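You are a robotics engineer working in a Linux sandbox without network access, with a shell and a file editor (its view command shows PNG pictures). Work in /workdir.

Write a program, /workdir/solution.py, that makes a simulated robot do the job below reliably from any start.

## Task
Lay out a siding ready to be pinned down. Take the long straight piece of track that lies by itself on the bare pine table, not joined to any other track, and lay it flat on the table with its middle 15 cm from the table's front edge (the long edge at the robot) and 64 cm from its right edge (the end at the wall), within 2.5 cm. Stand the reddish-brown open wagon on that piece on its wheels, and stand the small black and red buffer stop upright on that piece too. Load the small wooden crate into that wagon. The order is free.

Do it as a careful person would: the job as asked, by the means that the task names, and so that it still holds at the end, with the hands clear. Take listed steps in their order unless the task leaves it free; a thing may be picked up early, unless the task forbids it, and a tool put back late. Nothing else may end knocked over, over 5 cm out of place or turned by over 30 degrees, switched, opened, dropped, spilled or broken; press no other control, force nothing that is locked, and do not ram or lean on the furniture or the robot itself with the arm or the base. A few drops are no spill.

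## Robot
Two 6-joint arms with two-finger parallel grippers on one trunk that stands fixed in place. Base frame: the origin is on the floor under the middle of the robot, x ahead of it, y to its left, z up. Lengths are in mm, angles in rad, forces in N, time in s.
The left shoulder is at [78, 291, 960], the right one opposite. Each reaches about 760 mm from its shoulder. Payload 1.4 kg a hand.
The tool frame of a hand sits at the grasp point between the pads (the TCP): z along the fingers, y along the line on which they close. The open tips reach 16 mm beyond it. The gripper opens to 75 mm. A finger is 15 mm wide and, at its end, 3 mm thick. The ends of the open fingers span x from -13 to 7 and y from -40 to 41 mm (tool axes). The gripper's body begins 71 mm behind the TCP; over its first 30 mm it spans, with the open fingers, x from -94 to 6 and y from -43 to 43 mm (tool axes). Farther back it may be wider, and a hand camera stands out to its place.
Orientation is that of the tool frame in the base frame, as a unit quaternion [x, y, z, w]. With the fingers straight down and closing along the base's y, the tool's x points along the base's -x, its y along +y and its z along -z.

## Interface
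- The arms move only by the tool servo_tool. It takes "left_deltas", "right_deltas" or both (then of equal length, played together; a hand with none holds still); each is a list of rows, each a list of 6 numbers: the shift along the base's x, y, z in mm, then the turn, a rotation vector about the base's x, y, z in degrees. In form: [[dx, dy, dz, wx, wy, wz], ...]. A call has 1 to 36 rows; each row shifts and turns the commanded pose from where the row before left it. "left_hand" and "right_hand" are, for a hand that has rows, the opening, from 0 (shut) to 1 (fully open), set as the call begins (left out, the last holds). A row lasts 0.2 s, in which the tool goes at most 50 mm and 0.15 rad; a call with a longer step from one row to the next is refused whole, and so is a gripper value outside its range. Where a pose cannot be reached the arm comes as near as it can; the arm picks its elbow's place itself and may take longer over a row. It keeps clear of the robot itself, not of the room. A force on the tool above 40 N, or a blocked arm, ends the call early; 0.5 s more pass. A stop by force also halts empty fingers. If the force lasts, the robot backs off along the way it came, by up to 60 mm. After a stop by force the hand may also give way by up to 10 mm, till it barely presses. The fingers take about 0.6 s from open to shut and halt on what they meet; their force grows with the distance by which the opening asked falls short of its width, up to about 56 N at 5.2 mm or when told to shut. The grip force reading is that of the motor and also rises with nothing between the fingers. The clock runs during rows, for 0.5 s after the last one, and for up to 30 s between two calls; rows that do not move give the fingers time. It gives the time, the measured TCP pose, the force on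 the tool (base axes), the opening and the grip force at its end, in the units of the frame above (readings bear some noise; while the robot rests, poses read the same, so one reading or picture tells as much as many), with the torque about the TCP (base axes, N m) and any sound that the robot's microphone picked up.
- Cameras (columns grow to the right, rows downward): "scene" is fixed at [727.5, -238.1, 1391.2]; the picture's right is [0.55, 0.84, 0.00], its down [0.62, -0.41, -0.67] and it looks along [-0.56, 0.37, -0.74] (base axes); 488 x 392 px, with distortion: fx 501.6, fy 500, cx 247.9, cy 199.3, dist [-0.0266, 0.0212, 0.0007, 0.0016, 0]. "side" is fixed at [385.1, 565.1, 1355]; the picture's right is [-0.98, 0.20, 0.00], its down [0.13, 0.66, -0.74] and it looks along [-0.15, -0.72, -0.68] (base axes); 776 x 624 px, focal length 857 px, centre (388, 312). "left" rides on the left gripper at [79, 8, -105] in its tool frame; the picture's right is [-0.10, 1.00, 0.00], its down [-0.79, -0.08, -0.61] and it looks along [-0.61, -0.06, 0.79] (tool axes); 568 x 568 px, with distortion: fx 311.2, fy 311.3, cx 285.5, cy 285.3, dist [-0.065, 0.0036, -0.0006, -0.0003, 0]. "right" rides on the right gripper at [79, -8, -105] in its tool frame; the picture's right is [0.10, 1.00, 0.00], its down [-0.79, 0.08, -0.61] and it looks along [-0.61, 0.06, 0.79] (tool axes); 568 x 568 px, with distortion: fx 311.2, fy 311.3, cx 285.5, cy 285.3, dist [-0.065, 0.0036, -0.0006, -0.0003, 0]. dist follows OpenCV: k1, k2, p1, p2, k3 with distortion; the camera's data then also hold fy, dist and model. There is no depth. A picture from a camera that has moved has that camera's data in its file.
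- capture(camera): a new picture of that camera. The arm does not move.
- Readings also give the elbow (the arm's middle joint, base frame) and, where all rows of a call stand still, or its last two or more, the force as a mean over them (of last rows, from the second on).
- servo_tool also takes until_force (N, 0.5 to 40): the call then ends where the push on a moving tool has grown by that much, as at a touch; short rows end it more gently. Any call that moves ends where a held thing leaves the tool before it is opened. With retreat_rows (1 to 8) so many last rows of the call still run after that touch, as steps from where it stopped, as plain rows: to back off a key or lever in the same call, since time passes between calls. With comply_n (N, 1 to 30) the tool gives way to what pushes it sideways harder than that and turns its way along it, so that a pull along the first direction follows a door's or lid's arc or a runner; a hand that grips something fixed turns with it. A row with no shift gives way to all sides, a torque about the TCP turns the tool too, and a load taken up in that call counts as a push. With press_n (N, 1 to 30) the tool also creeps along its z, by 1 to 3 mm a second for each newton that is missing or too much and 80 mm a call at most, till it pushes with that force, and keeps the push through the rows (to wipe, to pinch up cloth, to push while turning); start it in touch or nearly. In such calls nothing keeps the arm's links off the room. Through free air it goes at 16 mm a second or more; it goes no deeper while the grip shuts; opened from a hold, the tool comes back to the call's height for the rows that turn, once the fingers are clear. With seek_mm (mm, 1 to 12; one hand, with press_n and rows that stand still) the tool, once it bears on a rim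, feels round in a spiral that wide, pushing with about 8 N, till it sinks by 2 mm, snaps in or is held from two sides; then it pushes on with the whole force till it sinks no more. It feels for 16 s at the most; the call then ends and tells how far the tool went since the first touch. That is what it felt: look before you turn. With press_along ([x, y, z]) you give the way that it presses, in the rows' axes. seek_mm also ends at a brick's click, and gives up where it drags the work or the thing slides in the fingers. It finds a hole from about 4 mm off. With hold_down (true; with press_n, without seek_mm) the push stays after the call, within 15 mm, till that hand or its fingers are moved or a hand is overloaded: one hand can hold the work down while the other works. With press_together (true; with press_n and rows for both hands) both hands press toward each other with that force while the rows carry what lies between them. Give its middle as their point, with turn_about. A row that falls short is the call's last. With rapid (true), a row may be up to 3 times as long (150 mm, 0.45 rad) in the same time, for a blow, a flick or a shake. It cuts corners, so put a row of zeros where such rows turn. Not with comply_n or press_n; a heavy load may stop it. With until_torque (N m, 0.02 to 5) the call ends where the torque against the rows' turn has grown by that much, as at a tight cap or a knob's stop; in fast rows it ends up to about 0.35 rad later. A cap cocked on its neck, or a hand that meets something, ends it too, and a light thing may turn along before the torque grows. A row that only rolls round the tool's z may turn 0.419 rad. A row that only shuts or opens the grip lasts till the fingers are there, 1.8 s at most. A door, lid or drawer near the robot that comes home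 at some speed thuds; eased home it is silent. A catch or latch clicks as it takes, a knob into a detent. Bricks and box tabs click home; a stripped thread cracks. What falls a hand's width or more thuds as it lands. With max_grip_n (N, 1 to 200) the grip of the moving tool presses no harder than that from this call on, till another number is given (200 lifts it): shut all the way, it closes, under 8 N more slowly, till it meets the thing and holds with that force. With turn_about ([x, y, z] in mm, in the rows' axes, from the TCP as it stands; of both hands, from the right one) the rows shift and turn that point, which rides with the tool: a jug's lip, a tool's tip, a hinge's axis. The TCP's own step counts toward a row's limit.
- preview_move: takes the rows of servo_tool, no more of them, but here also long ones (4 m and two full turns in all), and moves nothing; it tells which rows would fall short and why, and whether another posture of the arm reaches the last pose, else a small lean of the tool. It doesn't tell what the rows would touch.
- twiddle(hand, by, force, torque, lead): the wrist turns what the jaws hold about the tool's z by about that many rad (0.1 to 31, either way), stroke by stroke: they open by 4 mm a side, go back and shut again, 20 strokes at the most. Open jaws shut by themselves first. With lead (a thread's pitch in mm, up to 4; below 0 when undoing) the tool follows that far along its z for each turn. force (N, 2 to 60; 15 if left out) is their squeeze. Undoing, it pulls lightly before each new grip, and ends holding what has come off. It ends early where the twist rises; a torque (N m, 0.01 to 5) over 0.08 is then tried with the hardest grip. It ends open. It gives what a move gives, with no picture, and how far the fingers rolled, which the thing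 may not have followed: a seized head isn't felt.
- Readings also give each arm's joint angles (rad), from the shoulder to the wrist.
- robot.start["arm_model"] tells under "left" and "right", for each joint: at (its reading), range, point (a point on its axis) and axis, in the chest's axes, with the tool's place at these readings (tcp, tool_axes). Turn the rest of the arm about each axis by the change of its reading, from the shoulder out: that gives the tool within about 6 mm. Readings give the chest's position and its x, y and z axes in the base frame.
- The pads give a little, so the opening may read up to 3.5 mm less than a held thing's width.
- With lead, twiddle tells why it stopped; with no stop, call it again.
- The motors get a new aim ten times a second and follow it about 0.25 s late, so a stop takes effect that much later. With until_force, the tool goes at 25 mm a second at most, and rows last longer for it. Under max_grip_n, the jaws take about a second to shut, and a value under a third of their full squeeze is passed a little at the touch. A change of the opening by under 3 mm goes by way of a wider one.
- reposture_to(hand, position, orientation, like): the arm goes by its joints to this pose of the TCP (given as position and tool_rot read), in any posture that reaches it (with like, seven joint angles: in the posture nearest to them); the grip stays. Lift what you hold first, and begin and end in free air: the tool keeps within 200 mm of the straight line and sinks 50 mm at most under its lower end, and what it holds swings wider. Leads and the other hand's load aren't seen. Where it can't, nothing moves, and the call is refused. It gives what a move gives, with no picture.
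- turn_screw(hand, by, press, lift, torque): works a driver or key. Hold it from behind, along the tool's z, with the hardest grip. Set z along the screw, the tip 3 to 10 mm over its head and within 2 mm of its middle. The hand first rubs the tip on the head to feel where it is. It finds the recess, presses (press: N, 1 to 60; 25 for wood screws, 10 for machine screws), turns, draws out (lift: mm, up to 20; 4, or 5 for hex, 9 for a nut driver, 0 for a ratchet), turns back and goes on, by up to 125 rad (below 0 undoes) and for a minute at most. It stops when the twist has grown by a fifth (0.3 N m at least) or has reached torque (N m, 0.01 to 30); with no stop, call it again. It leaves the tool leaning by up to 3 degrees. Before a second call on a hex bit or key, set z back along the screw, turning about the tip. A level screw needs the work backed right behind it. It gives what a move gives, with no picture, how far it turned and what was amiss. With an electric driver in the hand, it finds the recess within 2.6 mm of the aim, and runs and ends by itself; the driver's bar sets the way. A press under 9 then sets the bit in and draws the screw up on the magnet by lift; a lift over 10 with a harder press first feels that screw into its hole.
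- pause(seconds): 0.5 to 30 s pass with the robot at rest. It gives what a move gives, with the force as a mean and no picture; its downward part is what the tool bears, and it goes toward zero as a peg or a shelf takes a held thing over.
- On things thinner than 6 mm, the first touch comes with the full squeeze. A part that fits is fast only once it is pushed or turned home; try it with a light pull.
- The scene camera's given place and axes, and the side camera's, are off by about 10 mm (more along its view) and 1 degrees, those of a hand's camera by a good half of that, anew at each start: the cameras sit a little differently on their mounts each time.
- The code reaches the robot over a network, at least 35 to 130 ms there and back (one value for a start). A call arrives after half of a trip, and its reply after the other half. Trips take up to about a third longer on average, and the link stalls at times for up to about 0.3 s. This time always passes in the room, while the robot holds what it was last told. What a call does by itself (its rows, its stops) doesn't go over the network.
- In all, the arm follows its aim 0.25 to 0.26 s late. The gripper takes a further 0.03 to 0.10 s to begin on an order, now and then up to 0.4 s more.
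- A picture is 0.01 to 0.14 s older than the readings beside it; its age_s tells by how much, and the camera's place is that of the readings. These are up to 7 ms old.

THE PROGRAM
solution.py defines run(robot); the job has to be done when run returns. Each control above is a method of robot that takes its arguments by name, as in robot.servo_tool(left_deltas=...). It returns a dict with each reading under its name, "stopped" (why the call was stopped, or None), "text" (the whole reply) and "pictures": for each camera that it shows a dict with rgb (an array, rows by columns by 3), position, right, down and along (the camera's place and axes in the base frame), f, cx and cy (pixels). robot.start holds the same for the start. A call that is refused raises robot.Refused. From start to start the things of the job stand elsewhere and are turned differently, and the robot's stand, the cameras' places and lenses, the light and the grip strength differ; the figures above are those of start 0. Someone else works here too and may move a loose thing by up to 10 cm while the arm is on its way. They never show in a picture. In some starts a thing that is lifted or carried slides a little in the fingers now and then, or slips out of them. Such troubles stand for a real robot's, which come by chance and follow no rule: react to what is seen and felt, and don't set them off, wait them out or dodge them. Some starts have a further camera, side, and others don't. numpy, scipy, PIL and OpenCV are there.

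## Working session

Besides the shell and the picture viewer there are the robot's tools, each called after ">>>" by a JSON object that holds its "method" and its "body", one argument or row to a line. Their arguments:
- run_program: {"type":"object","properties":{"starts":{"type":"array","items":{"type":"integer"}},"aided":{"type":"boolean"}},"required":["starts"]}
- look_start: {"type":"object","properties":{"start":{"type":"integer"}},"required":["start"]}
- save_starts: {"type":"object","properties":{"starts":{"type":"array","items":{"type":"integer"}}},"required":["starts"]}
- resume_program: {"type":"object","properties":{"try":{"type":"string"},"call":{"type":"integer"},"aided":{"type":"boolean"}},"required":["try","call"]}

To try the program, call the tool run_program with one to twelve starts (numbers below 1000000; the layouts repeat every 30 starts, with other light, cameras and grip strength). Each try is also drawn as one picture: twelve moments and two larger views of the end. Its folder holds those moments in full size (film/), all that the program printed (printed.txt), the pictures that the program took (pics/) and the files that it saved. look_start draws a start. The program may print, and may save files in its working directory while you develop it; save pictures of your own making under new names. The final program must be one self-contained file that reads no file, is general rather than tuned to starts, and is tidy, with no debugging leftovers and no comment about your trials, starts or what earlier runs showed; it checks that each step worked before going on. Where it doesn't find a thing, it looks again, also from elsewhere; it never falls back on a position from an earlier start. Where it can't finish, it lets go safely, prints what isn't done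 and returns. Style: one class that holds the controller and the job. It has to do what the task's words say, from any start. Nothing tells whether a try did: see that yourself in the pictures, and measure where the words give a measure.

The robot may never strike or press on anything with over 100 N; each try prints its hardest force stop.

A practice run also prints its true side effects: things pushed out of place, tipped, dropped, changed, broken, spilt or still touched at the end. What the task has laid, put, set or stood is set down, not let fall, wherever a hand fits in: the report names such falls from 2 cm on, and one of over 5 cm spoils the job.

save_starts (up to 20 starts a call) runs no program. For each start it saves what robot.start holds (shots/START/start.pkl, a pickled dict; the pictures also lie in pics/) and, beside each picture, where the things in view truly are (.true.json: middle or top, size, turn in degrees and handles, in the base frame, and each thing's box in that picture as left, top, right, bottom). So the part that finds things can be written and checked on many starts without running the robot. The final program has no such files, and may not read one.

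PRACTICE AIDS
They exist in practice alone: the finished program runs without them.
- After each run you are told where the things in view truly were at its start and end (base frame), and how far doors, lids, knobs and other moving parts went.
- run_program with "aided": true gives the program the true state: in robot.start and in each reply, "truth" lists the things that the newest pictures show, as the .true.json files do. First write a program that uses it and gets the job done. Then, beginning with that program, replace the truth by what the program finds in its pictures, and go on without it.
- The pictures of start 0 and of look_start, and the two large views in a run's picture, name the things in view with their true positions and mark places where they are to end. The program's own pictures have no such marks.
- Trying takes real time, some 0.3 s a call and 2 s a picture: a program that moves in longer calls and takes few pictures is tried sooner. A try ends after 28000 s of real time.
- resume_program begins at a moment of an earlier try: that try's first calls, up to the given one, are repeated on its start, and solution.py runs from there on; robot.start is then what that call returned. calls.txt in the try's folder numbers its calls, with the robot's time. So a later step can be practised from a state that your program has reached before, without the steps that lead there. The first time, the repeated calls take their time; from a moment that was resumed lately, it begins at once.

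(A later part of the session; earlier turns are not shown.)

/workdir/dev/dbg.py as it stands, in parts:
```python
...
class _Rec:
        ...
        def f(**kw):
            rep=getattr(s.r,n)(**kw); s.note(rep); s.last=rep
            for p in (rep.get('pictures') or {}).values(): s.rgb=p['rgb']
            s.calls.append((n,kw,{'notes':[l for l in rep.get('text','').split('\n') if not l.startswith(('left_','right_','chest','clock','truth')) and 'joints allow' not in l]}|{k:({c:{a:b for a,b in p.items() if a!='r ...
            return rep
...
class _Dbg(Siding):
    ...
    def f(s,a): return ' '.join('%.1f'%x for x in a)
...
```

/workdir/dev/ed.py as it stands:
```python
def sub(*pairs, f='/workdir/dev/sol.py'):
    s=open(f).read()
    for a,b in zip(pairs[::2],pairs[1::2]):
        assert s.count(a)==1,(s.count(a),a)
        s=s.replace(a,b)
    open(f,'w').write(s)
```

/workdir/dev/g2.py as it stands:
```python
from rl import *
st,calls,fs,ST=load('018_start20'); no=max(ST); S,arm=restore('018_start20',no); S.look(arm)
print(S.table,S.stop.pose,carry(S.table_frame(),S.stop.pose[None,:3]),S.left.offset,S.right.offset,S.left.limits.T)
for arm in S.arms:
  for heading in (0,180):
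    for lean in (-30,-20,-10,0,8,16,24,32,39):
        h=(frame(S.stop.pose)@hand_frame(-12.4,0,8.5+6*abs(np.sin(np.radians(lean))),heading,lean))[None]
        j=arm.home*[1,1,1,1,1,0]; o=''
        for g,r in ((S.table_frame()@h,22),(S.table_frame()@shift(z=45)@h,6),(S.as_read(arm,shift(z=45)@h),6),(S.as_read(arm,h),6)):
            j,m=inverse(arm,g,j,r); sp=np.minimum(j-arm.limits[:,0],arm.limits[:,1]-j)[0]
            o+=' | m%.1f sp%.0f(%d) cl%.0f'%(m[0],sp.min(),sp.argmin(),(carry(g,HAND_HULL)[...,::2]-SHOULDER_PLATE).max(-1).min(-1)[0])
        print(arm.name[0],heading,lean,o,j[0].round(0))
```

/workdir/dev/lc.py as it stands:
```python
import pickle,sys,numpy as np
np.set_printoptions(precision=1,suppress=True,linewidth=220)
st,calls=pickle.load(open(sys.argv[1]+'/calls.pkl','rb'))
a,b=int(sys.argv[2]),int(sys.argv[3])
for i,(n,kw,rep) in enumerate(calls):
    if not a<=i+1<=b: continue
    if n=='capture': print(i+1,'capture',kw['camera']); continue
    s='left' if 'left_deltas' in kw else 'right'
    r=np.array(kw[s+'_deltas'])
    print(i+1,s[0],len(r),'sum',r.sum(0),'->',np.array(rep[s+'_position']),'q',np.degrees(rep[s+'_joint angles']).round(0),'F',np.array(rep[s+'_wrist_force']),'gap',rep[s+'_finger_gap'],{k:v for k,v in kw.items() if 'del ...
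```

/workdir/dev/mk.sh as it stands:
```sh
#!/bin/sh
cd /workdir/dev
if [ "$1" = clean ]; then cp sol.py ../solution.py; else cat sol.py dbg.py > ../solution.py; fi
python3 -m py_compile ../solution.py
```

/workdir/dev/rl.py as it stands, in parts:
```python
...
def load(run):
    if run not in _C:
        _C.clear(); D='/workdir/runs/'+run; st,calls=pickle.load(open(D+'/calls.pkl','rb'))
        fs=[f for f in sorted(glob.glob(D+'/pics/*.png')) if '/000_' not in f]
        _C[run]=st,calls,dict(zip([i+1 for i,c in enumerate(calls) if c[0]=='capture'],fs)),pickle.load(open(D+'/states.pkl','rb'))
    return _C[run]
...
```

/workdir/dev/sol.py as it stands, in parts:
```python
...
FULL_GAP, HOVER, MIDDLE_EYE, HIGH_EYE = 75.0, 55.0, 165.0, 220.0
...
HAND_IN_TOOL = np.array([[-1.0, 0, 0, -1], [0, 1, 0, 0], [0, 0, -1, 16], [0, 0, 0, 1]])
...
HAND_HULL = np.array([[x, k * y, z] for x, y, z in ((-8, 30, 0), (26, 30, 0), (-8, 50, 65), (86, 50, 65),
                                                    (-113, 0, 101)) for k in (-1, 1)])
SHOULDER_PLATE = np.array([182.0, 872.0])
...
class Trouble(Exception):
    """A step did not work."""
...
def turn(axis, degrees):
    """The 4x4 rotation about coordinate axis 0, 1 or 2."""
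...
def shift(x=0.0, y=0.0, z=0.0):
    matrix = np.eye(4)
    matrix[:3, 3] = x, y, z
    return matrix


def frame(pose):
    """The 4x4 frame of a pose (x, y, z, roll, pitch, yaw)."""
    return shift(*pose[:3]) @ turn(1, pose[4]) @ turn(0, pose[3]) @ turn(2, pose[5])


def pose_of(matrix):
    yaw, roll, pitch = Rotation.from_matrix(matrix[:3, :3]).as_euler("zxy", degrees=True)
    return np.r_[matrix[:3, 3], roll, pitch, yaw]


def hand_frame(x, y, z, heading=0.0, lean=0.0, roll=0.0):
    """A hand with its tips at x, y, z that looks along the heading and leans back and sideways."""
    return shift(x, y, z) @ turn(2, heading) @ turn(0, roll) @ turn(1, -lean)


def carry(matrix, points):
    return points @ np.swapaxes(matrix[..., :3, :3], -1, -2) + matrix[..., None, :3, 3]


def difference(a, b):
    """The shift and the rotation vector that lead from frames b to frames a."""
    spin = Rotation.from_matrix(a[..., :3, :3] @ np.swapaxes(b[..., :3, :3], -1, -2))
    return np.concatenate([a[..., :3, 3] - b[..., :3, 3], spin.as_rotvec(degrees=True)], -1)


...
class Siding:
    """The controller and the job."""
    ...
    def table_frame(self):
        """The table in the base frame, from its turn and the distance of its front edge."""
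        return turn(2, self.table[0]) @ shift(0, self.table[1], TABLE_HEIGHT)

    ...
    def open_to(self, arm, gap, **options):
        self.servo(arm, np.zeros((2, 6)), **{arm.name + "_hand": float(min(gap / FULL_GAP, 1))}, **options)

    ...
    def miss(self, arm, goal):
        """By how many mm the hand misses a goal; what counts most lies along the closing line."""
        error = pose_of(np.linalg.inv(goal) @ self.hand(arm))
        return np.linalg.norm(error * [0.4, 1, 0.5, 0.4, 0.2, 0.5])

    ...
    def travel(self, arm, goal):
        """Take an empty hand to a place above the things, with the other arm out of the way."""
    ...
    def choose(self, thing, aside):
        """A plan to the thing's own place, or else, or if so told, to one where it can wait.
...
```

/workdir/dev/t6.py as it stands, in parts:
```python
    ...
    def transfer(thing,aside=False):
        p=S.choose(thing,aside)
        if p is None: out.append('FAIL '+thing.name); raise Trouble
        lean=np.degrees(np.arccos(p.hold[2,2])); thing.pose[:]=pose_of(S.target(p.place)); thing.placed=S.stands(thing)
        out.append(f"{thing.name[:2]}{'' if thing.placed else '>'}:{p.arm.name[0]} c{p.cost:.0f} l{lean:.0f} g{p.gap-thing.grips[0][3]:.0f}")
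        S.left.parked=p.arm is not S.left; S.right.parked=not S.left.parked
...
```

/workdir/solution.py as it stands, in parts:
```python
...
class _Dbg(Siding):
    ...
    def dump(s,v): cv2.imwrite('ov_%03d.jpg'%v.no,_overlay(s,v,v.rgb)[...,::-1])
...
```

```bash
cd /workdir/dev && python3 lc.py ../runs/020_start50 222 231 | cut -c1-260; python3 crop.py 020_start50 130 130 440 440 1.6 3 213 219 221 225 233 202; cat crop.py
```

```text
222 r 3 sum [ -1.1  -5.  -21.8  -1.1   0.6  -0.9] -> [233.1 105.9 782.1] q [ 59.  43.   0.  94.  28.  59. -36.] F [0.5 1.3 1.2] gap 50.0  
223 r 2 sum [-0.1  2.7 -3.3 -0.3 -0.1 -0. ] -> [232.5 103.9 773.7] q [ 59.  44.   0.  94.  27.  60. -36.] F [-2.9 -4.9  0.9] gap 50.0  
224 r 2 sum [-1.1  2.6 10.2  1.   0.2  0.4] -> [231.8 104.5 775.4] q [ 59.  44.   0.  94.  28.  60. -36.] F [ 0.4  1.1 -2. ] gap 50.0  
225 capture right
226 r 2 sum [0. 0. 0. 0. 0. 0.] -> [231.  104.4 776.3] q [ 59.  44.   0.  94.  28.  59. -36.] F [ 1.9  1.1 -1.5] gap 0.0 {'right_hand': 0.0, 'max_grip_n': 12} 
227 r 2 sum [0. 0. 0. 0. 0. 0.] -> [231.  104.4 776.4] q [ 59.  44.   0.  94.  28.  59. -36.] F [ 1.4  1.7 -0.7] gap 0.0  
228 r 2 sum [0. 0. 0. 0. 0. 0.] -> [230.9 104.2 776.4] q [ 59.  44.   0.  94.  28.  59. -36.] F [ 0.   1.3 -1. ] gap 50.4 {'right_hand': 0.6666666666666666} 
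229 r 8 sum [-0.3 -0.6 54.  -0.   0.   0. ] -> [230.3 102.7 824.3] q [ 59.  39.   0.  91.  37.  59. -36.] F [ 0.7  0.  -2.9] gap 50.4  
230 r 2 sum [0. 0. 0. 0. 0. 0.] -> [230.1 102.4 824.8] q [ 59.  39.   0.  91.  37.  59. -36.] F [ 0.1 -1.3 -1.9] gap 75.0 {'right_hand': 1.0} 
231 r 27 sum [   2.7 -528.5  137.9  -27.4    6.2 -118.1] -> [ 233.9 -420.1  972. ] q [-32. -10.   0. 115.  69.  90. -13.] F [-1.5  1.2 -1.1] gap 75.0  
import sys,cv2,numpy as np
# crop.py RUN x0 y0 x1 y1 scale cols nos...
run=sys.argv[1]; x0,y0,x1,y1=map(int,sys.argv[2:6]); sc=float(sys.argv[6]); cols=int(sys.argv[7]); ims=[]
for n in sys.argv[8:]:
    im=cv2.imread('/workdir/runs/%s/ov_%03d.jpg'%(run,int(n)))[y0:y1,x0:x1]
    im=cv2.resize(im,None,fx=sc,fy=sc,interpolation=cv2.INTER_CUBIC); im=(255*(im/255.)**0.75).astype(np.uint8)
    cv2.putText(im,n,(4,16),0,0.55,(255,255,255),2); ims.append(im)
while len(ims)%cols: ims.append(ims[0]*0)
cv2.imwrite('/workdir/m.png',np.vstack([np.hstack(ims[i:i+cols]) for i in range(0,len(ims),cols)]))
```

View /workdir/m.png

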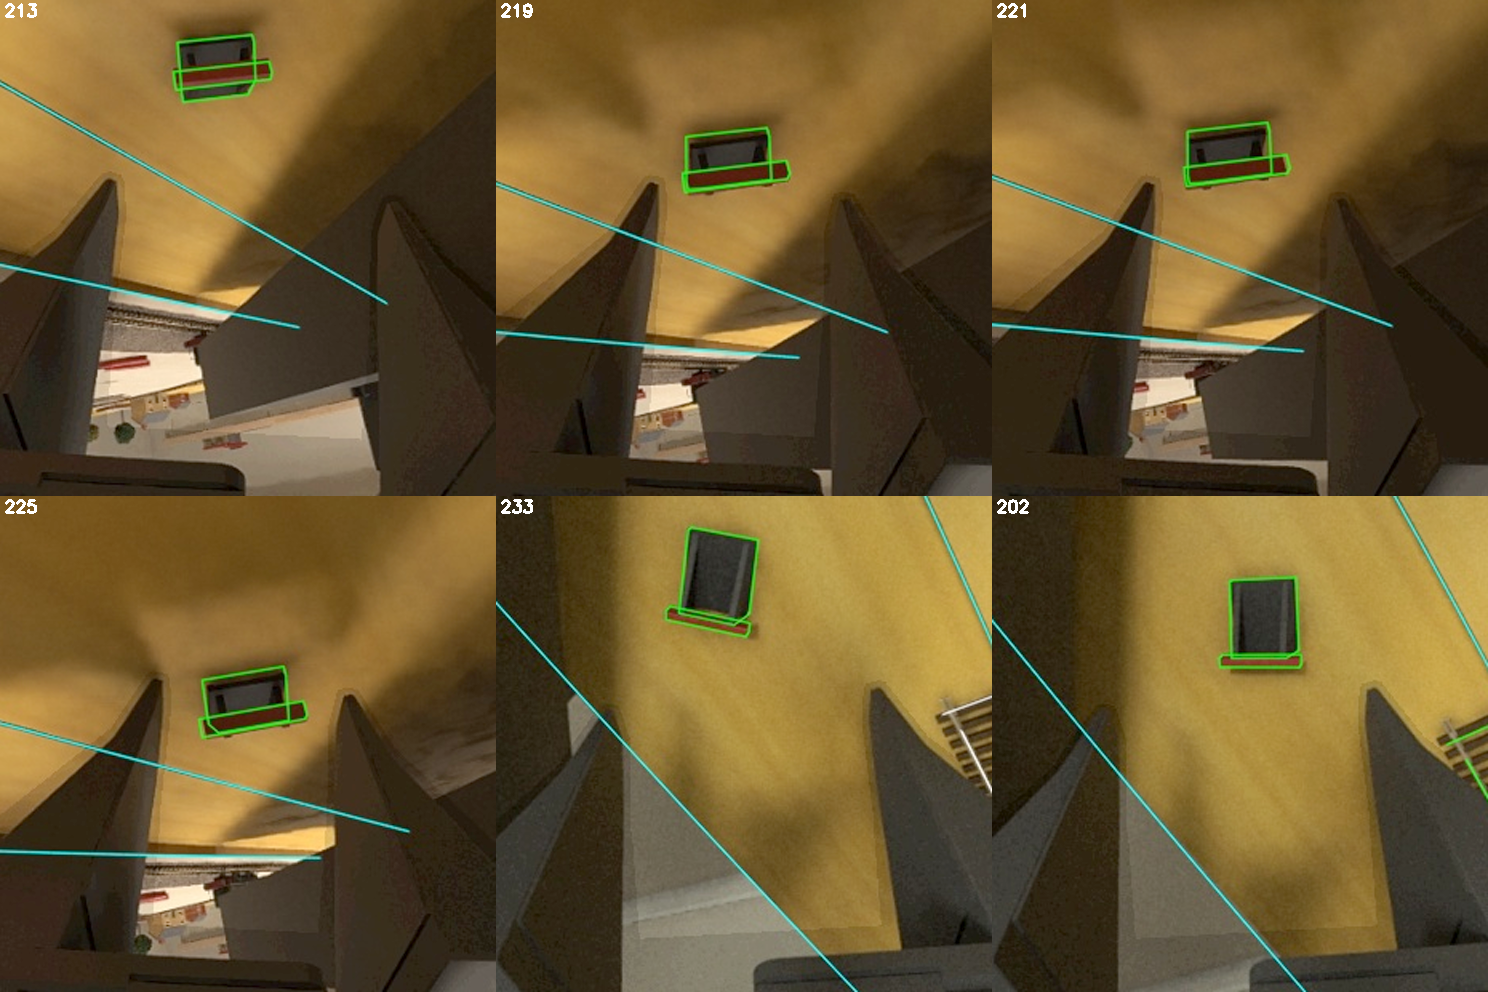

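```bash
cd /workdir/dev && ls ../runs/019_start20; ls -t | head -20; cat ../runs/019_start20/printed.txt | head -40; cat ../runs/019_start20/solution.py 2>/dev/null | tail -50
```

```text
calls.txt
film
film.png
log.txt
pics
printed.txt
solution.py
sol.py
p.py
sol_v18.py
g.py
e6.py
g2.py
t13.py
trk.py
dbg.py
t12.py
e5.py
rl.py
rp.py
__pycache__
e4.py
t6.py
crop.py
t11.py
t10.py
        missing = [thing for thing in self.things if not thing.known]
        if missing:
            self.look_over(missing)
        if not self.undone() or (not self.track_laid() and (self.track.placed or not self.in_the_way())):
            self.look_over(self.things)
        if not self.undone():
            self.done = True
            return
        thing = self.undone()[0]
        movable = self.in_the_way() if thing is self.track else []
        if not movable and self.choose(thing, False) is None:
            movable = [other for other in self.things[1:] if other is not thing and self.hinders(other, thing)]
        if movable:
            plans = [self.choose(other, True) for other in movable]
            self.transfer(movable[int(np.argmin([plan.cost if plan else np.inf for plan in plans]))], True)
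        else:
            self.transfer(thing)

    def run(self):
        troubles = 0
        for _ in range(24):
            if not self.attempt(self.step):
                troubles += 1
                self.attempt(self.recover)
            if self.done or troubles > 8:
                break
        for arm in self.arms:
            self.attempt(self.leave, arm)
        if self.done:
            print("The siding is laid out.")
        else:
            print("Not done:", ", ".join(f"the {thing.name} is not in its place" for thing in self.undone())
                  or "the last check")


def run(robot):
    Siding(robot).run()

def run(robot):
    S=Siding(robot); out=[]
    S.table[:]=-45,140
    for arm,other in ((S.left,S.right),(S.right,S.left)):
        S.travel(arm,np.linalg.inv(S.table_frame())@hand_frame(330,121,880,-76 if arm is S.left else 104,0))
        for heading,lean,roll,z in ((-76,0,0,759),(-76,-20,0,761),(-76,20,0,761),(-76,0,10,759),(-76,0,-10,759),(-76,0,0,804),(-90,0,0,759),(0,0,0,759),(0,-20,0,759),(180,0,0,759),(180,-20,0,759),(180,20,0,759)) if arm is S.left else ((104,0,0,759),(104,24,0,761),(104,39,0,763),(104,24,10,761),(104,24,-10,761),(104,24,0,806),(90,0,0,759),(90,24,0,759)):
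            T=np.linalg.inv(HAND_IN_TOOL)
            g=hand_frame(340,121,z,heading,lean)@turn(0,roll)
            rows=[difference(g@T,arm.reading@T).tolist()]+[[-5,0,0,0,0,0]]*34
            r=robot.preview_move(**{arm.name+'_deltas':rows})
            out.append('%s h%d l%d r%d z%d: %s'%(arm.name[0],heading,lean,roll,z,r['text'][:900]))
    open('log.txt','w').write('\n'.join(out))
```

```bash
cd /workdir/dev && head -c 1500 ../runs/019_start20/log.txt; cat > scan.py <<'EOF'

def run(robot):
    import re,pickle
    S=Siding(robot); out=[]
    S.table[:]=-45,140
    T=np.linalg.inv(HAND_IN_TOOL)
    arm=S.left
    for gap in (75,50):
      S.travel(arm,np.linalg.inv(S.table_frame())@hand_frame(300,121,840,-76,0))
      S.open_to(arm,gap)
      for heading in (-76,-45,0):
        for lean,roll in ((0,0),(0,14),(0,22),(-15,0),(-15,14),(-15,22),(16,14),(-25,0)):
          for z in (759,780,804):
            g=hand_frame(250,121,z,heading,lean,roll)
            rows=[difference(g@T,arm.reading@T).tolist()]+[[-2,0,0,0,0,0]]*35
            r=robot.preview_move(**{arm.name+'_deltas':rows})
            out.append((gap,heading,lean,roll,z,r['text'][:700]))
    pickle.dump(out,open('scan.pkl','wb'))
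EOF
cat sol.py scan.py > ../solution.py
```

```text
l h-76 l0 r0 z759: left hand would fall short: row 24, 25, 26, 27, 28, 29, 30, 31, 32, 33, 34, 35 (row 24: the arm would meet the robot's body; short by 3.0 mm and 0.0 rad; no clear posture reaches the last pose from here)
l h-76 l-20 r0 z761: left hand would fall short: row 26, 27, 28, 29, 30, 31, 32, 33, 34, 35 (row 26: the arm would meet the robot's body; short by 7.0 mm and 0.0 rad; no clear posture reaches the last pose from here)
l h-76 l20 r0 z761: left hand would fall short: row 23, 24, 25, 26, 27, 28, 29, 30, 31, 32, 33, 34, 35 (row 23: the arm would meet the robot's body; short by 4.0 mm and 0.0 rad; no clear posture reaches the last pose from here)
l h-76 l0 r10 z759: left hand would fall short: row 22, 23, 24, 25, 26, 27, 28, 29, 30, 31, 32, 33, 34, 35 (row 22: the arm would meet the robot's body; short by 5.0 mm and 0.0 rad; no clear posture reaches the last pose from here)
l h-76 l0 r-10 z759: left hand would fall short: row 27, 28, 29, 30, 31, 32, 33, 34, 35 (row 27: the arm would meet the robot's body; short by 5.0 mm and 0.0 rad; no clear posture reaches the last pose from here)
l h-76 l0 r0 z804: left hand would fall short: row 26, 27, 28, 29, 30, 31, 32, 33, 34, 35 (row 26: the arm would meet the robot's body; short by 5.0 mm and 0.0 rad; no clear posture reaches the last pose from here)
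l h-90 l0 r0 z759: left hand would fall short: row 24, 25, 26, 27, 28, 29, 30, 31, 32, 33, 34, 35 (row 24: the arm would meet the robot's body; short by 5.0 mm and 0.0 rad;
```

>>> {"method": "run_program", "body": {
  "starts": [20],
  "aided": true
}}

```text
start 20: the program ran to its end; ended at 31 s after 149 calls; force stops 0; side effects: none; picture: runs/021_start20/film.png
truly, at the start (base frame, mm): long straight track middle [339.0, -42.0, 752.0], turned -45.0 degrees; open wagon middle [390.0, 86.0, 766.0], turned 69.0 degrees; buffer stop middle [217.0, 131.0, 759.0], turned 104.0 degrees; model crate middle [472.0, -58.0, 758.0], turned -26.0 degrees; brown wagon bed top [390.0, 86.0, 767.0], turned 69.0 degrees; curved track middle [451.0, 270.0, 762.0], turned -22.0 degrees; pin hammer middle [677.0, 402.0, 768.0], turned -21.0 degrees; long straight track middle [185.0, 468.0, 762.0], turned -45.0 degrees; track tester middle [718.0, -39.0, 758.0], turned -31.0 degrees; speed knob middle [747.0, -218.0, 804.0], turned to 0.0 degrees (shut 0.0, open 270.0); power track middle [778.0, 259.0, 764.0], turned 22.0 degrees; train controller middle [764.0, -226.0, 773.0], turned -45.0 degrees
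truly, at the end (base frame, mm): long straight track middle [339.0, -42.0, 752.0], turned -45.0 degrees; open wagon middle [390.0, 86.0, 766.0], turned 69.0 degrees; buffer stop middle [217.0, 131.0, 759.0], turned 104.0 degrees; model crate middle [472.0, -58.0, 758.0], turned -26.0 degrees; brown wagon bed top [390.0, 86.0, 767.0], turned 69.0 degrees; curved track middle [451.0, 270.0, 762.0], turned -22.0 degrees; long straight track middle [185.0, 468.0, 762.0], turned -45.0 degrees; pin hammer middle [677.0, 402.0, 768.0], turned -21.0 degrees
truly, parts that move: speed knob turns from 0 (shut) to 270 (open) degrees: 0 at the start, 0 to 0 on the way, 0 at the end
```

```bash
cd /workdir/dev && cat > g3.py <<'EOF'
from sol import *
import pickle,re
out=pickle.load(open('../runs/021_start20/scan.pkl','rb'))
rows={}
for gap,h,l,r,z,t in out:
    m=re.search(r'\(row (\d+): ([^;]*); short by ([\d.]+) mm and ([\d.]+)',t)
    if m:
        k=int(m[1]); x=250-2*(k-1)+float(m[3]); why=m[2][:12]
    else: x,why=180,'ok'
    g=hand_frame(x,121,z,h,l,r); cl=(carry(g,HAND_HULL)[...,::2]-SHOULDER_PLATE).max(-1)
    rows.setdefault((h,l,r),[]).append('%3.0f c%3.0f(%d)%s'%(x,cl.min(),cl.argmin(),'' if 'would me' in why+'me' or why[:7]=='the arm' else why))
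for k,v in rows.items(): print(k,' | '.join(v))
EOF
python3 g3.py
```

```text
(-76, 0, 0) 229 c -3(4) | 229 c -3(4) | 223 c -3(4) | 217 c-15(4) | 216 c-16(4) | 208 c -5(0)
(-76, 0, 14) 246 c -0(4) | 246 c -0(4) | 246 c -0(4) | 233 c-13(4) | 233 c-13(4) | 228 c-17(4)
(-76, 0, 22) 253 c  0(4) | 252 c -1(4) | 252 c -1(4) | 240 c-13(4) | 241 c-12(4) | 240 c-13(4)
(-76, -15, 0) 223 c -5(4) | 223 c -5(4) | 220 c -3(4) | 211 c-17(4) | 211 c-17(4) | 205 c -8(0)
(-76, -15, 14) 240 c -2(4) | 240 c -2(4) | 240 c -2(4) | 226 c-16(4) | 226 c-16(4) | 223 c-17(4)
(-76, -15, 22) 247 c -1(4) | 248 c -0(4) | 248 c -0(4) | 235 c-13(4) | 235 c-13(4) | 235 c-13(4)
(-76, 16, 14) 249 c -0(4) | 250 c  1(4) | 250 c  1(4) | 236 c-13(4) | 236 c-13(4) | 235 c-14(4)
(-76, -25, 0) 222 c -4(4) | 222 c -4(4) | 219 c -6(4) | 209 c-17(4) | 209 c-17(4) | 203 c-10(0)
(-45, 0, 0) 216 c-12(8) | 216 c -7(4) | 212 c -3(4) | 206 c-17(4) | 206 c-17(4) | 200 c -9(0)
(-45, 0, 14) 227 c-15(8) | 227 c -6(4) | 227 c -6(4) | 218 c-15(4) | 218 c-15(4) | 214 c-17(4)
(-45, 0, 22) 233 c-19(8) | 233 c -5(4) | 233 c -5(4) | 224 c-19(8) | 224 c-14(4) | 223 c-15(4)
(-45, -15, 0) 203 c -8(4) | 203 c -8(4) | 201 c -8(0) | 194 c-17(4) | 194 c-17(4) | 191 c-18(0)
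(-45, -15, 14) 214 c -7(4) | 214 c -7(4) | 214 c -7(4) | 204 c-17(4) | 204 c-17(4) | 202 c-17(4)
(-45, -15, 22) 219 c -7(4) | 219 c -7(4) | 219 c -7(4) | 210 c-16(4) | 210 c-16(4) | 209 c-17(4)
(-45, 16, 14) 264 c-26(8) | 243 c-28(8) | 243 c -4(8) | 261 c-29(8) | 232 c-28(8) | 229 c-16(4)
(-45, -25, 0) 195 c-13(0) | 197 c-11(0) | 201 c -7(0) | 185 c-23(0) | 188 c-20(0) | 191 c-17(0)
(0, 0, 0) 180 c-12(8)ok | 180 c-10(0)ok | 180 c-10(0)ok | 180 c-12(8)ok | 180 c-10(0)ok | 180 c-10(0)ok
(0, 0, 14) 180 c-15(8)ok | 180 c-10(0)ok | 180 c-10(0)ok | 180 c-15(8)ok | 180 c-10(0)ok | 180 c-10(0)ok
(0, 0, 22) 180 c-19(8)ok | 180 c-10(0)ok | 180 c-10(0)ok | 180 c-19(8)ok | 180 c-10(0)ok | 180 c-10(0)ok
(0, -15, 0) 180 c-10(0)ok | 180 c-10(0)ok | 180 c-10(0)ok | 180 c-10(0)ok | 180 c-10(0)ok | 180 c-10(0)ok
(0, -15, 14) 180 c-10(0)ok | 180 c-10(0)ok | 180 c-10(0)ok | 180 c-10(0)ok | 180 c-10(0)ok | 180 c-10(0)ok
(0, -15, 22) 180 c-10(0)ok | 180 c-10(0)ok | 180 c-10(0)ok | 180 c-10(0)ok | 180 c-10(0)ok | 180 c-10(0)ok
(0, 16, 14) 261 c-49(8) | 200 c-28(8) | 197 c-11(4) | 258 c-49(8) | 196 c-28(8) | 192 c-16(4)
(0, -25, 0) 180 c -9(0)ok | 180 c -9(0)ok | 180 c -9(0)ok | 180 c -9(0)ok | 180 c -9(0)ok | 180 c -9(0)ok
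```

```bash
cd /workdir/dev && cp sol_v18.py sol.py && cat > p.py <<'EOF'
from ed import sub
sub('''def hand_frame(x, y, z, heading=0.0, lean=0.0):
    """A hand with its tips at x, y, z that looks along the heading and leans back from it."""
    return shift(x, y, z) @ turn(2, heading) @ turn(1, -lean)
''','''def hand_frame(x, y, z, heading=0.0, lean=0.0, roll=0.0):
    """A hand with its tips at x, y, z that looks along the heading and leans back and sideways."""
    return shift(x, y, z) @ turn(2, heading) @ turn(0, roll) @ turn(1, -lean)
''',
'''((-8, 30, 0), (26, 30, 0), (-8, 50, 65), (86, 50, 65),''','''((-8, 26, 0), (26, 30, 0), (-8, 38, 65), (86, 50, 65),''',
'SHOULDER_PLATE = np.array([184.0, 872.0])','''SHOULDER_PLATE = np.array([182.0, 872.0])
PLAIN_LEANS = [(back, 0) for back in (0, 8, 16, 24, 32, 39, -10)]
SIDE_LEANS = [(back, side) for back in (0, -12) for side in (-9, 9)]''',
'''                options = [(hand_frame(x, 0, z + 6 * abs(np.sin(np.radians(lean))), heading, lean),
                            cost + abs(lean) / (3 if thing is self.track else 8))
                           for x, z, heading, _, cost in thing.grips for lean in (0, 8, 16, 24, 32, 39, -10)]
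''','''                leans = PLAIN_LEANS + SIDE_LEANS * (thing in (self.wagon, self.stop))
                options = [(hand_frame(x, 0, z + 6 * abs(np.sin(np.radians(lean))), heading, lean, roll),
                            cost + abs(lean) / (3 if thing is self.track else 8) + 0.55 * abs(roll))
                           for x, z, heading, _, cost in thing.grips for lean, roll in leans]
''',
'''        inside[[1, 3, 5]] = 0, 0, 90 * np.round(inside[5] / 90)
''','''        inside[[1, 3, 5]] = pose_of(np.linalg.inv(plan.hold))[[1, 3, 5]]
''',
'''            slide = (arm.load.pose, arm.load.grasped, np.array([4, 0.7, 3, 1, 5, 1.0]))
''','''            roll = abs(arm.load.grasped[3])
            slide = (arm.load.pose, arm.load.grasped, np.array([4, 0.7 + roll / 6, 3, 1 + roll / 2, 5, 1]))
''',
'''        for attempt in range(5):
            plan = self.choose(thing, aside)
            if plan is None:
                raise Trouble(f"there is no way to take the {thing.name}")
            hover = frame(thing.pose) @ plan.hold
            hover[2, 3] = HOVER
            if attempt and self.miss(plan.arm, hover) < 20:
                return plan
''','''        plan = None
        for _ in range(5):
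            last, plan = plan, self.choose(thing, aside)
            if plan is None:
                raise Trouble(f"there is no way to take the {thing.name}")
            hover = frame(thing.pose) @ plan.hold
            hover[2, 3] = HOVER
            if last and self.miss(plan.arm, hover) < 20:
                return plan
            if last and last.arm is not plan.arm:
                last.arm.failed.append(frame(thing.pose) @ last.hold)
''')
EOF
python3 p.py && sed -i "s/l{lean:.0f} g/l{lean:.0f}{'R' if abs(p.hold[2,1])>.01 else ''} g/" t6.py && ./mk.sh && python3 g2.py | grep -E '^l 180|^r 0' | cut -c1-110 && time python3 t6.py
```

```text
l 180 -30  | m0.0 sp19(3) cl6 | m0.0 sp11(3) cl6 | m0.0 sp14(3) cl2 | m0.0 sp22(3) cl2 [ 60.  47. 100.  59.  9
l 180 -20  | m0.0 sp30(3) cl3 | m0.0 sp22(3) cl3 | m0.0 sp25(3) cl-0 | m0.0 sp33(3) cl-0 [ 58.  38. 111.  48. 
l 180 -10  | m0.0 sp42(3) cl1 | m0.0 sp32(3) cl1 | m0.0 sp35(3) cl-3 | m0.0 sp45(3) cl-3 [ 57.  29. 122.  36. 
l 180 0  | m0.0 sp38(2) cl-2 | m0.0 sp41(2) cl-2 | m0.0 sp39(2) cl-6 | m0.0 sp36(2) cl-6 [ 55.  21. 132.  24. 
l 180 8  | m0.0 sp30(2) cl-4 | m0.0 sp34(2) cl-4 | m0.0 sp31(2) cl-8 | m0.0 sp28(2) cl-8 [ 53.  15. 140.  15. 
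l 180 16  | m0.0 sp22(2) cl-6 | m0.0 sp26(2) cl-6 | m0.0 sp24(2) cl-10 | m0.0 sp20(2) cl-10 [ 50.  10. 148.   
l 180 24  | m0.0 sp15(2) cl-8 | m0.0 sp19(2) cl-8 | m0.0 sp17(2) cl-11 | m0.0 sp12(2) cl-11 [ 47.   6. 156.  -
l 180 32  | m0.0 sp8(2) cl-10 | m0.0 sp12(2) cl-10 | m0.0 sp10(2) cl-13 | m0.0 sp5(2) cl-13 [ 43.   4. 163. -1
l 180 39  | m0.0 sp2(2) cl-11 | m0.0 sp6(2) cl-11 | m0.0 sp4(2) cl-14 | m0.2 sp0(2) cl-14 [ 39.   5. 168. -28.
r 0 -30  | m7.4 sp0(3) cl-37 | m8.8 sp0(3) cl-37 | m9.7 sp0(3) cl-35 | m8.3 sp0(3) cl-35 [ 76.  76.  35.  81. 
r 0 -20  | m2.9 sp0(3) cl-36 | m4.3 sp0(3) cl-35 | m5.2 sp0(3) cl-34 | m3.8 sp0(3) cl-34 [ 75.  75.  35.  81. 
r 0 -10  | m0.0 sp8(3) cl-34 | m0.1 sp1(3) cl-18 | m1.0 sp0(3) cl-21 | m0.1 sp3(3) cl-32 [ 73.  73.  39.  78. 
r 0 0  | m0.0 sp26(3) cl-32 | m0.0 sp19(3) cl-4 | m0.0 sp15(3) cl-6 | m0.0 sp22(3) cl-29 [ 71.  59.  63.  59. 
r 0 8  | m0.0 sp38(3) cl-30 | m0.0 sp31(3) cl2 | m0.0 sp27(3) cl6 | m0.0 sp34(3) cl-26 [ 70.  52.  77.  47.  8
r 0 16  | m0.0 sp50(3) cl-26 | m0.0 sp42(3) cl2 | m0.0 sp38(3) cl6 | m0.0 sp45(3) cl-23 [ 68.  46.  88.  36.  
r 0 24  | m0.0 sp61(3) cl-17 | m0.0 sp53(3) cl2 | m0.0 sp48(3) cl6 | m0.0 sp56(3) cl-18 [ 65.  41.  98.  25.  
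r 0 32  | m0.0 sp57(2) cl-10 | m0.0 sp60(2) cl2 | m0.0 sp59(3) cl7 | m0.0 sp60(4) cl-11 [ 63.  37. 106.  13.  
r 0 39  | m0.0 sp50(2) cl-5 | m0.0 sp53(2) cl3 | m0.0 sp55(4) cl8 | m0.0 sp55(2) cl-6 [ 61.  35. 113.   3.  64
0 wa>:l c1 l0 g20 | cr>:l c4 l16 g20 | tr:l c3 l0 g20 | wa:l c0 l0 g20 | bu:l c4 l24 g20 | cr:l c10 l8 g20 5s
1 bu>:l c1 l0 g20 | wa>:l c7 l32 g20 | tr:r c4 l0 g20 | wa:l c4 l24 g20 | bu:l c0 l0 g20 | cr:r c16 l32 g20 4s
2 cr>:r c6 l32 g20 | tr:r c4 l0 g20 | wa:r c6 l39 g20 | bu:l c3 l0 g20 | cr:l c11 l24 g20 2s
3 wa>:l c2 l8 g20 | bu>:l c2 l0 g20 | cr>:r c5 l24 g20 | tr:r c0 l0 g20 | wa:l c3 l8 g20 | bu:l c1 l0 g20 | cr:l c12 l32 g20 7s
4 cr>:l c2 l0 g20 | wa>:l c2 l0 g20 | bu>:l c5 l10 g20 | tr:r c2 l0 g20 | wa:l c2 l0 g20 | bu:l c3 l0 g20 | cr:l c9 l0 g20 6s
5 wa>:l c2 l0 g20 | cr>:l c5 l24 g20 | tr:r c2 l0 g20 | wa:l c2 l0 g20 | bu:l c3 l10 g20 | cr:l c11 l24 g20 4s
6 wa>:l c1 l0 g20 | bu>:l c2 l0 g20 | cr>:l c3 l0 g20 | tr:l c1 l0 g20 | wa:l c1 l0 g20 | bu:l c3 l24 g20 | cr:l c9 l8 g20 9s
7 bu>:l c1 l0 g20 | wa>:l c5 l32 g20 | cr>:r c6 l16 g20 | tr:r c0 l0 g20 | wa:l c5 l24 g20 | bu:l c3 l0 g20 | cr:l c10 l16 g20 7s
8 bu>:l c2 l0 g20 | cr>:l c5 l16 g20 | wa>:l c11 l9R g20 | tr:r c2 l0 g20 | wa:l c3 l0 g20 | bu:l c6 l39 g20 | cr:l c9 l8 g20 7s
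9 wa>:l c5 l24 g20 | tr:r c2 l0 g20 | wa:l c4 l16 g20 | bu:l c2 l0 g20 | cr:l c12 l32 g20 2s
10 bu>:l c3 l0 g20 | wa>:l c3 l8 g20 | tr:r c2 l0 g20 | wa:l c2 l8 g20 | bu:l c0 l0 g20 | cr:r c12 l10 g20 4s
11 wa>:l c2 l0 g20 | cr>:l c5 l16 g20 | tr:r c2 l0 g20 | wa:l c2 l0 g20 | bu:l c4 l0 g20 | cr:l c11 l16 g20 5s
12 bu>:l c2 l0 g20 | wa>:l c5 l16 g20 | tr:l c1 l0 g20 | wa:l c1 l0 g20 | bu:l c3 l24 g20 | cr:l c10 l16 g20 4s
13 bu>:l c3 l0 g20 | wa>:l c3 l0 g20 | tr:r c2 l0 g20 | wa:l c2 l0 g20 | bu:l c0 l0 g20 | cr:l c11 l16 g20 5s
14 wa>:l c3 l8 g20 | tr:r c2 l0 g20 | wa:l c2 l0 g20 | bu:l c2 l0 g20 | cr:l c10 l16 g20 2s
15 wa>:l c2 l0 g20 | tr:r c2 l0 g20 | wa:l c3 l0 g20 | bu:l c9 l10 g20 | cr:l c13 l39 g14 2s
16 wa>:l c3 l8 g20 | tr:r c2 l0 g20 | wa:l c2 l0 g20 | bu:l c6 l10 g20 | cr:r c14 l32 g20 2s
17 wa>:l c2 l0 g20 | bu>:l c2 l0 g20 | tr:r c2 l0 g20 | wa:l c2 l0 g20 | bu:l c1 l0 g20 | cr:l c11 l24 g20 4s
18 wa>:l c3 l8 g20 | bu>:l c4 l10 g20 | cr>:l c5 l24 g20 | tr:r c2 l0 g20 | wa:l c2 l8 g20 | bu:l c4 l0 g20 | cr:l c11 l24 g20 7s
19 wa>:l c2 l0 g20 | tr:r c2 l0 g20 | wa:l c3 l0 g20 | bu:r c5 l16 g20 | cr:r c12 l24 g20 3s
20 wa>:l c2 l0 g20 | cr>:l c4 l24 g20 | tr:r c2 l0 g20 | wa:l c2 l0 g20 | bu:l c4 l10 g20 | cr:l c11 l16 g20 4s
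21 wa>:l c1 l0 g20 | tr:r c3 l0 g20 | wa:l c2 l0 g20 | bu:l c0 l0 g20 | cr:l c16 l39 g20 2s
22 wa>:l c2 l0 g20 | bu>:l c3 l0 g20 | tr:l c0 l0 g20 | wa:l c0 l0 g20 | bu:l c0 l0 g20 | cr:l c10 l16 g20 4s
23 wa>:l c1 l0 g20 | cr>:r c6 l24 g20 | tr:r c0 l0 g20 | wa:l c3 l0 g20 | bu:l c9 l32 g10 | cr:r c13 l24 g20 3s
24 bu>:l c1 l0 g20 | cr>:l c3 l8 g20 | wa>:r c10 l9R g20 | tr:r c1 l0 g20 | wa:l c6 l32 g20 | bu:l c3 l0 g20 | cr:l c10 l16 g20 8s
25 cr>:l c2 l0 g20 | wa>:l c5 l24 g20 | tr:r c2 l0 g20 | wa:l c4 l16 g20 | bu:l c1 l0 g20 | cr:l c9 l8 g20 5s
26 cr>:l c2 l0 g20 | wa>:l c5 l24 g20 | tr:r c8 l0 g20 | wa:l c6 l24 g20 | bu:r c5 l0 g10 | cr:r c11 l16 g20 5s
27 wa>:l c1 l0 g20 | bu>:l c3 l0 g20 | cr>:l c4 l16 g20 | tr:l c0 l0 g20 | wa:l c0 l0 g20 | bu:l c0 l0 g20 | cr:l c10 l16 g20 9s
28 wa>:l c2 l0 g20 | cr>:l c3 l16 g20 | tr:r c2 l0 g20 | wa:l c3 l0 g20 | bu:r c7 l9R g20 | cr:l c11 l16 g20 5s
29 wa>:l c2 l0 g20 | cr>:l c4 l16 g20 | tr:r c3 l0 g20 | wa:l c2 l0 g20 | bu:l c1 l0 g20 | cr:l c10 l16 g20 5s
real	2m25.754s
user	2m20.:00s
sys	0m3.638s
```

```bash
cd /workdir/dev && python3 lc.py ../runs/020_start23 96 124 | cut -c1-260; grep -A3 "grasp track" ../runs/020_start23/log.txt | cut -c1-200
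```

```text
96 r 2 sum [0. 0. 0. 0. 0. 0.] -> [ 412.7 -112.   818.2] q [22. 38.  0. 92. 49. 89. 65.] F [-4.4  0.1  0.6] gap 50.9 {'right_hand': 0.6666666666666666} 
97 r 7 sum [ -3.3  -0.3 -44.3  -0.2  -0.5  -0.4] -> [ 411.  -112.   777.4] q [22. 41.  0. 96. 40. 89. 66.] F [-0.6  0.9  1.9] gap 50.9  
98 capture right
99 r 3 sum [  0.3  -0.2 -10.5  -0.4  -0.1   0.8] -> [ 408.4 -113.4  767.4] q [22. 43.  0. 97. 39. 89. 65.] F [-4.3 -1.6  2.9] gap 50.9  
100 r 2 sum [ 7.   3.3  1.8  1.  -0.8 -0.1] -> [ 409.4 -113.6  767.3] q [22. 43.  0. 96. 39. 89. 65.] F [-4.  -2.4  3.2] gap 50.7  
101 r 2 sum [-0.3  0.5 -0.6  0.1 -0.3 -1. ] -> [ 414.1 -111.5  767.2] q [22. 43.  0. 96. 38. 89. 65.] F [-1.9 -0.2  2.6] gap 50.9  
102 r 2 sum [-5.1 -2.7 -2.3 -1.   1.   0.5] -> [ 413.7 -111.   767. ] q [22. 43.  0. 96. 38. 89. 66.] F [ 0.1 -1.5  3.3] gap 50.9  
103 capture right
104 r 2 sum [-2.  -0.4  0.4 -0.2  0.2  0.4] -> [ 413.6 -110.8  767.1] q [22. 43.  0. 96. 38. 89. 65.] F [3.3 0.2 3.7] gap 50.9  
105 r 2 sum [-2.  -0.4  0.2 -0.1  0.3  0.2] -> [ 413.3 -110.7  767.1] q [22. 43.  0. 96. 39. 89. 66.] F [ 2.3 -0.1  4.1] gap 50.9  
106 r 2 sum [-1.7  0.   0.7  0.1  0.2  0.2] -> [ 412.8 -110.6  767.2] q [22. 43.  0. 96. 39. 89. 65.] F [ 1.8 -0.1  1.5] gap 50.9  
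107 r 2 sum [-1.  -1.  -0.6 -0.4  0.2 -0.6] -> [ 412.8 -110.6  767.2] q [22. 43.  0. 96. 39. 89. 65.] F [4.6 1.5 2.7] gap 50.9  
108 capture right
109 r 2 sum [-2.6 -0.2 -0.9  0.1  0.7 -0. ] -> [ 412.2 -110.8  767. ] q [22. 43.  0. 96. 39. 89. 65.] F [1.  1.  2.7] gap 50.7  
110 r 2 sum [-2.1 -0.6 -1.5 -0.2  0.5 -0. ] -> [ 411.9 -110.7  766.9] q [22. 43.  0. 96. 39. 89. 65.] F [1.1 0.3 3.2] gap 50.7  
111 r 2 sum [-1.4 -0.7 -0.4  0.1  0.4  0. ] -> [ 412.  -111.3  766.9] q [22. 43.  0. 96. 39. 89. 65.] F [1.1 0.4 2.7] gap 50.7  
112 capture right
113 r 2 sum [-2.1 -0.   0.2 -0.1  0.3 -0. ] -> [ 411.7 -111.1  766.9] q [22. 43.  0. 96. 39. 89. 65.] F [1.3 0.6 1.4] gap 50.7  
114 r 2 sum [-1.8 -1.3 -0.7 -0.5  0.3  0. ] -> [ 411.7 -111.1  767.2] q [22. 43.  0. 96. 39. 89. 66.] F [2.7 0.2 3.2] gap 50.7  
115 r 2 sum [-2.7 -0.4 -1.1  0.1  0.6  0.7] -> [ 411.5 -110.9  767.1] q [22. 43.  0. 96. 39. 89. 65.] F [4.5 1.5 4. ] gap 50.7  
116 r 2 sum [-0.9 -0.8 -0.2 -0.2  0.3 -0. ] -> [ 411.4 -111.1  767.2] q [22. 43.  0. 96. 39. 89. 65.] F [3.8 0.5 3.7] gap 50.7  
117 capture right
118 r 4 sum [-1.3  0.5 -6.8  0.2  0.2  0.1] -> [ 411.5 -110.7  766.4] q [22. 43.  0. 96. 38. 89. 65.] F [3.3 0.3 6.8] gap 50.7  
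119 r 2 sum [0. 0. 0. 0. 0. 0.] -> [ 409.5 -111.8  766.3] q [22. 43.  0. 96. 39. 89. 65.] F [ 1.5 -1.2  6.3] gap 29.3 {'right_hand': 0.0, 'max_grip_n': 30} 
120 r 2 sum [0. 0. 0. 0. 0. 0.] -> [ 409.5 -111.8  766.3] q [22. 43.  0. 96. 39. 89. 65.] F [ 1.7 -0.4  6.3] gap 29.3  
121 r 4 sum [ 4.8  1.8 26.7  0.3 -1.  -0. ] -> [ 393.7 -118.3  770.1] q [22. 43.  0. 96. 43. 89. 65.] F [ 2.5  1.3 -1.4] gap 29.3  
122 r 4 sum [-0.3 -0.1 23.8  0.  -0.  -0. ] -> [ 389.5 -119.7  791.2] q [22. 40.  0. 96. 47. 89. 65.] F [ 0.9 -0.5 -2.1] gap 29.3  
123 r 4 sum [-2.6 -1.6 -9.3  1.4 -4.2 -0.5] -> [ 389.1 -119.6  786.3] q [ 22.  37.   0. 102.  40.  89.  65.] F [ 1.8 -0.1 -1. ] gap 29.3  
124 capture right
 95   182s grasp track right cost 0.0 hold 0.0 0.0 0.0 0.0 0.0 0.0 gap 50.0 to None 354.4 150.0 0.0 0.0 0.0 -0.0
 97   188s     settle x1 0.9 -0.1 -1.3 -0.3 -0.3 0.2
 98   188s   look r tip 373.1 68.5 13.5  tr(373.9 68.9 -0.1) cr(447.3 220.4 85.6) f99p125b27b17t255c26 T trk(320 210) 
102   192s     settle x4 -0.5 -2.3 -0.1 -0.3 0.2 0.0
--
142   243s grasp track right cost 0.0 hold 0.0 0.0 0.0 0.0 0.0 0.0 gap 50.0 to None 354.4 150.0 0.0 0.0 0.0 -0.0
145   249s     settle x2 -1.2 -0.3 0.4 -0.1 0.4 0.2
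146   249s   look r tip 287.0 151.5 11.5  tr(284.9 151.4 -0.0) wa(233.2 217.8 -0.2) f38b91b25t254w146 T trk(298 293) 
149   253s     settle x3 -0.2 0.7 -1.2 0.5 0.0 0.0
```

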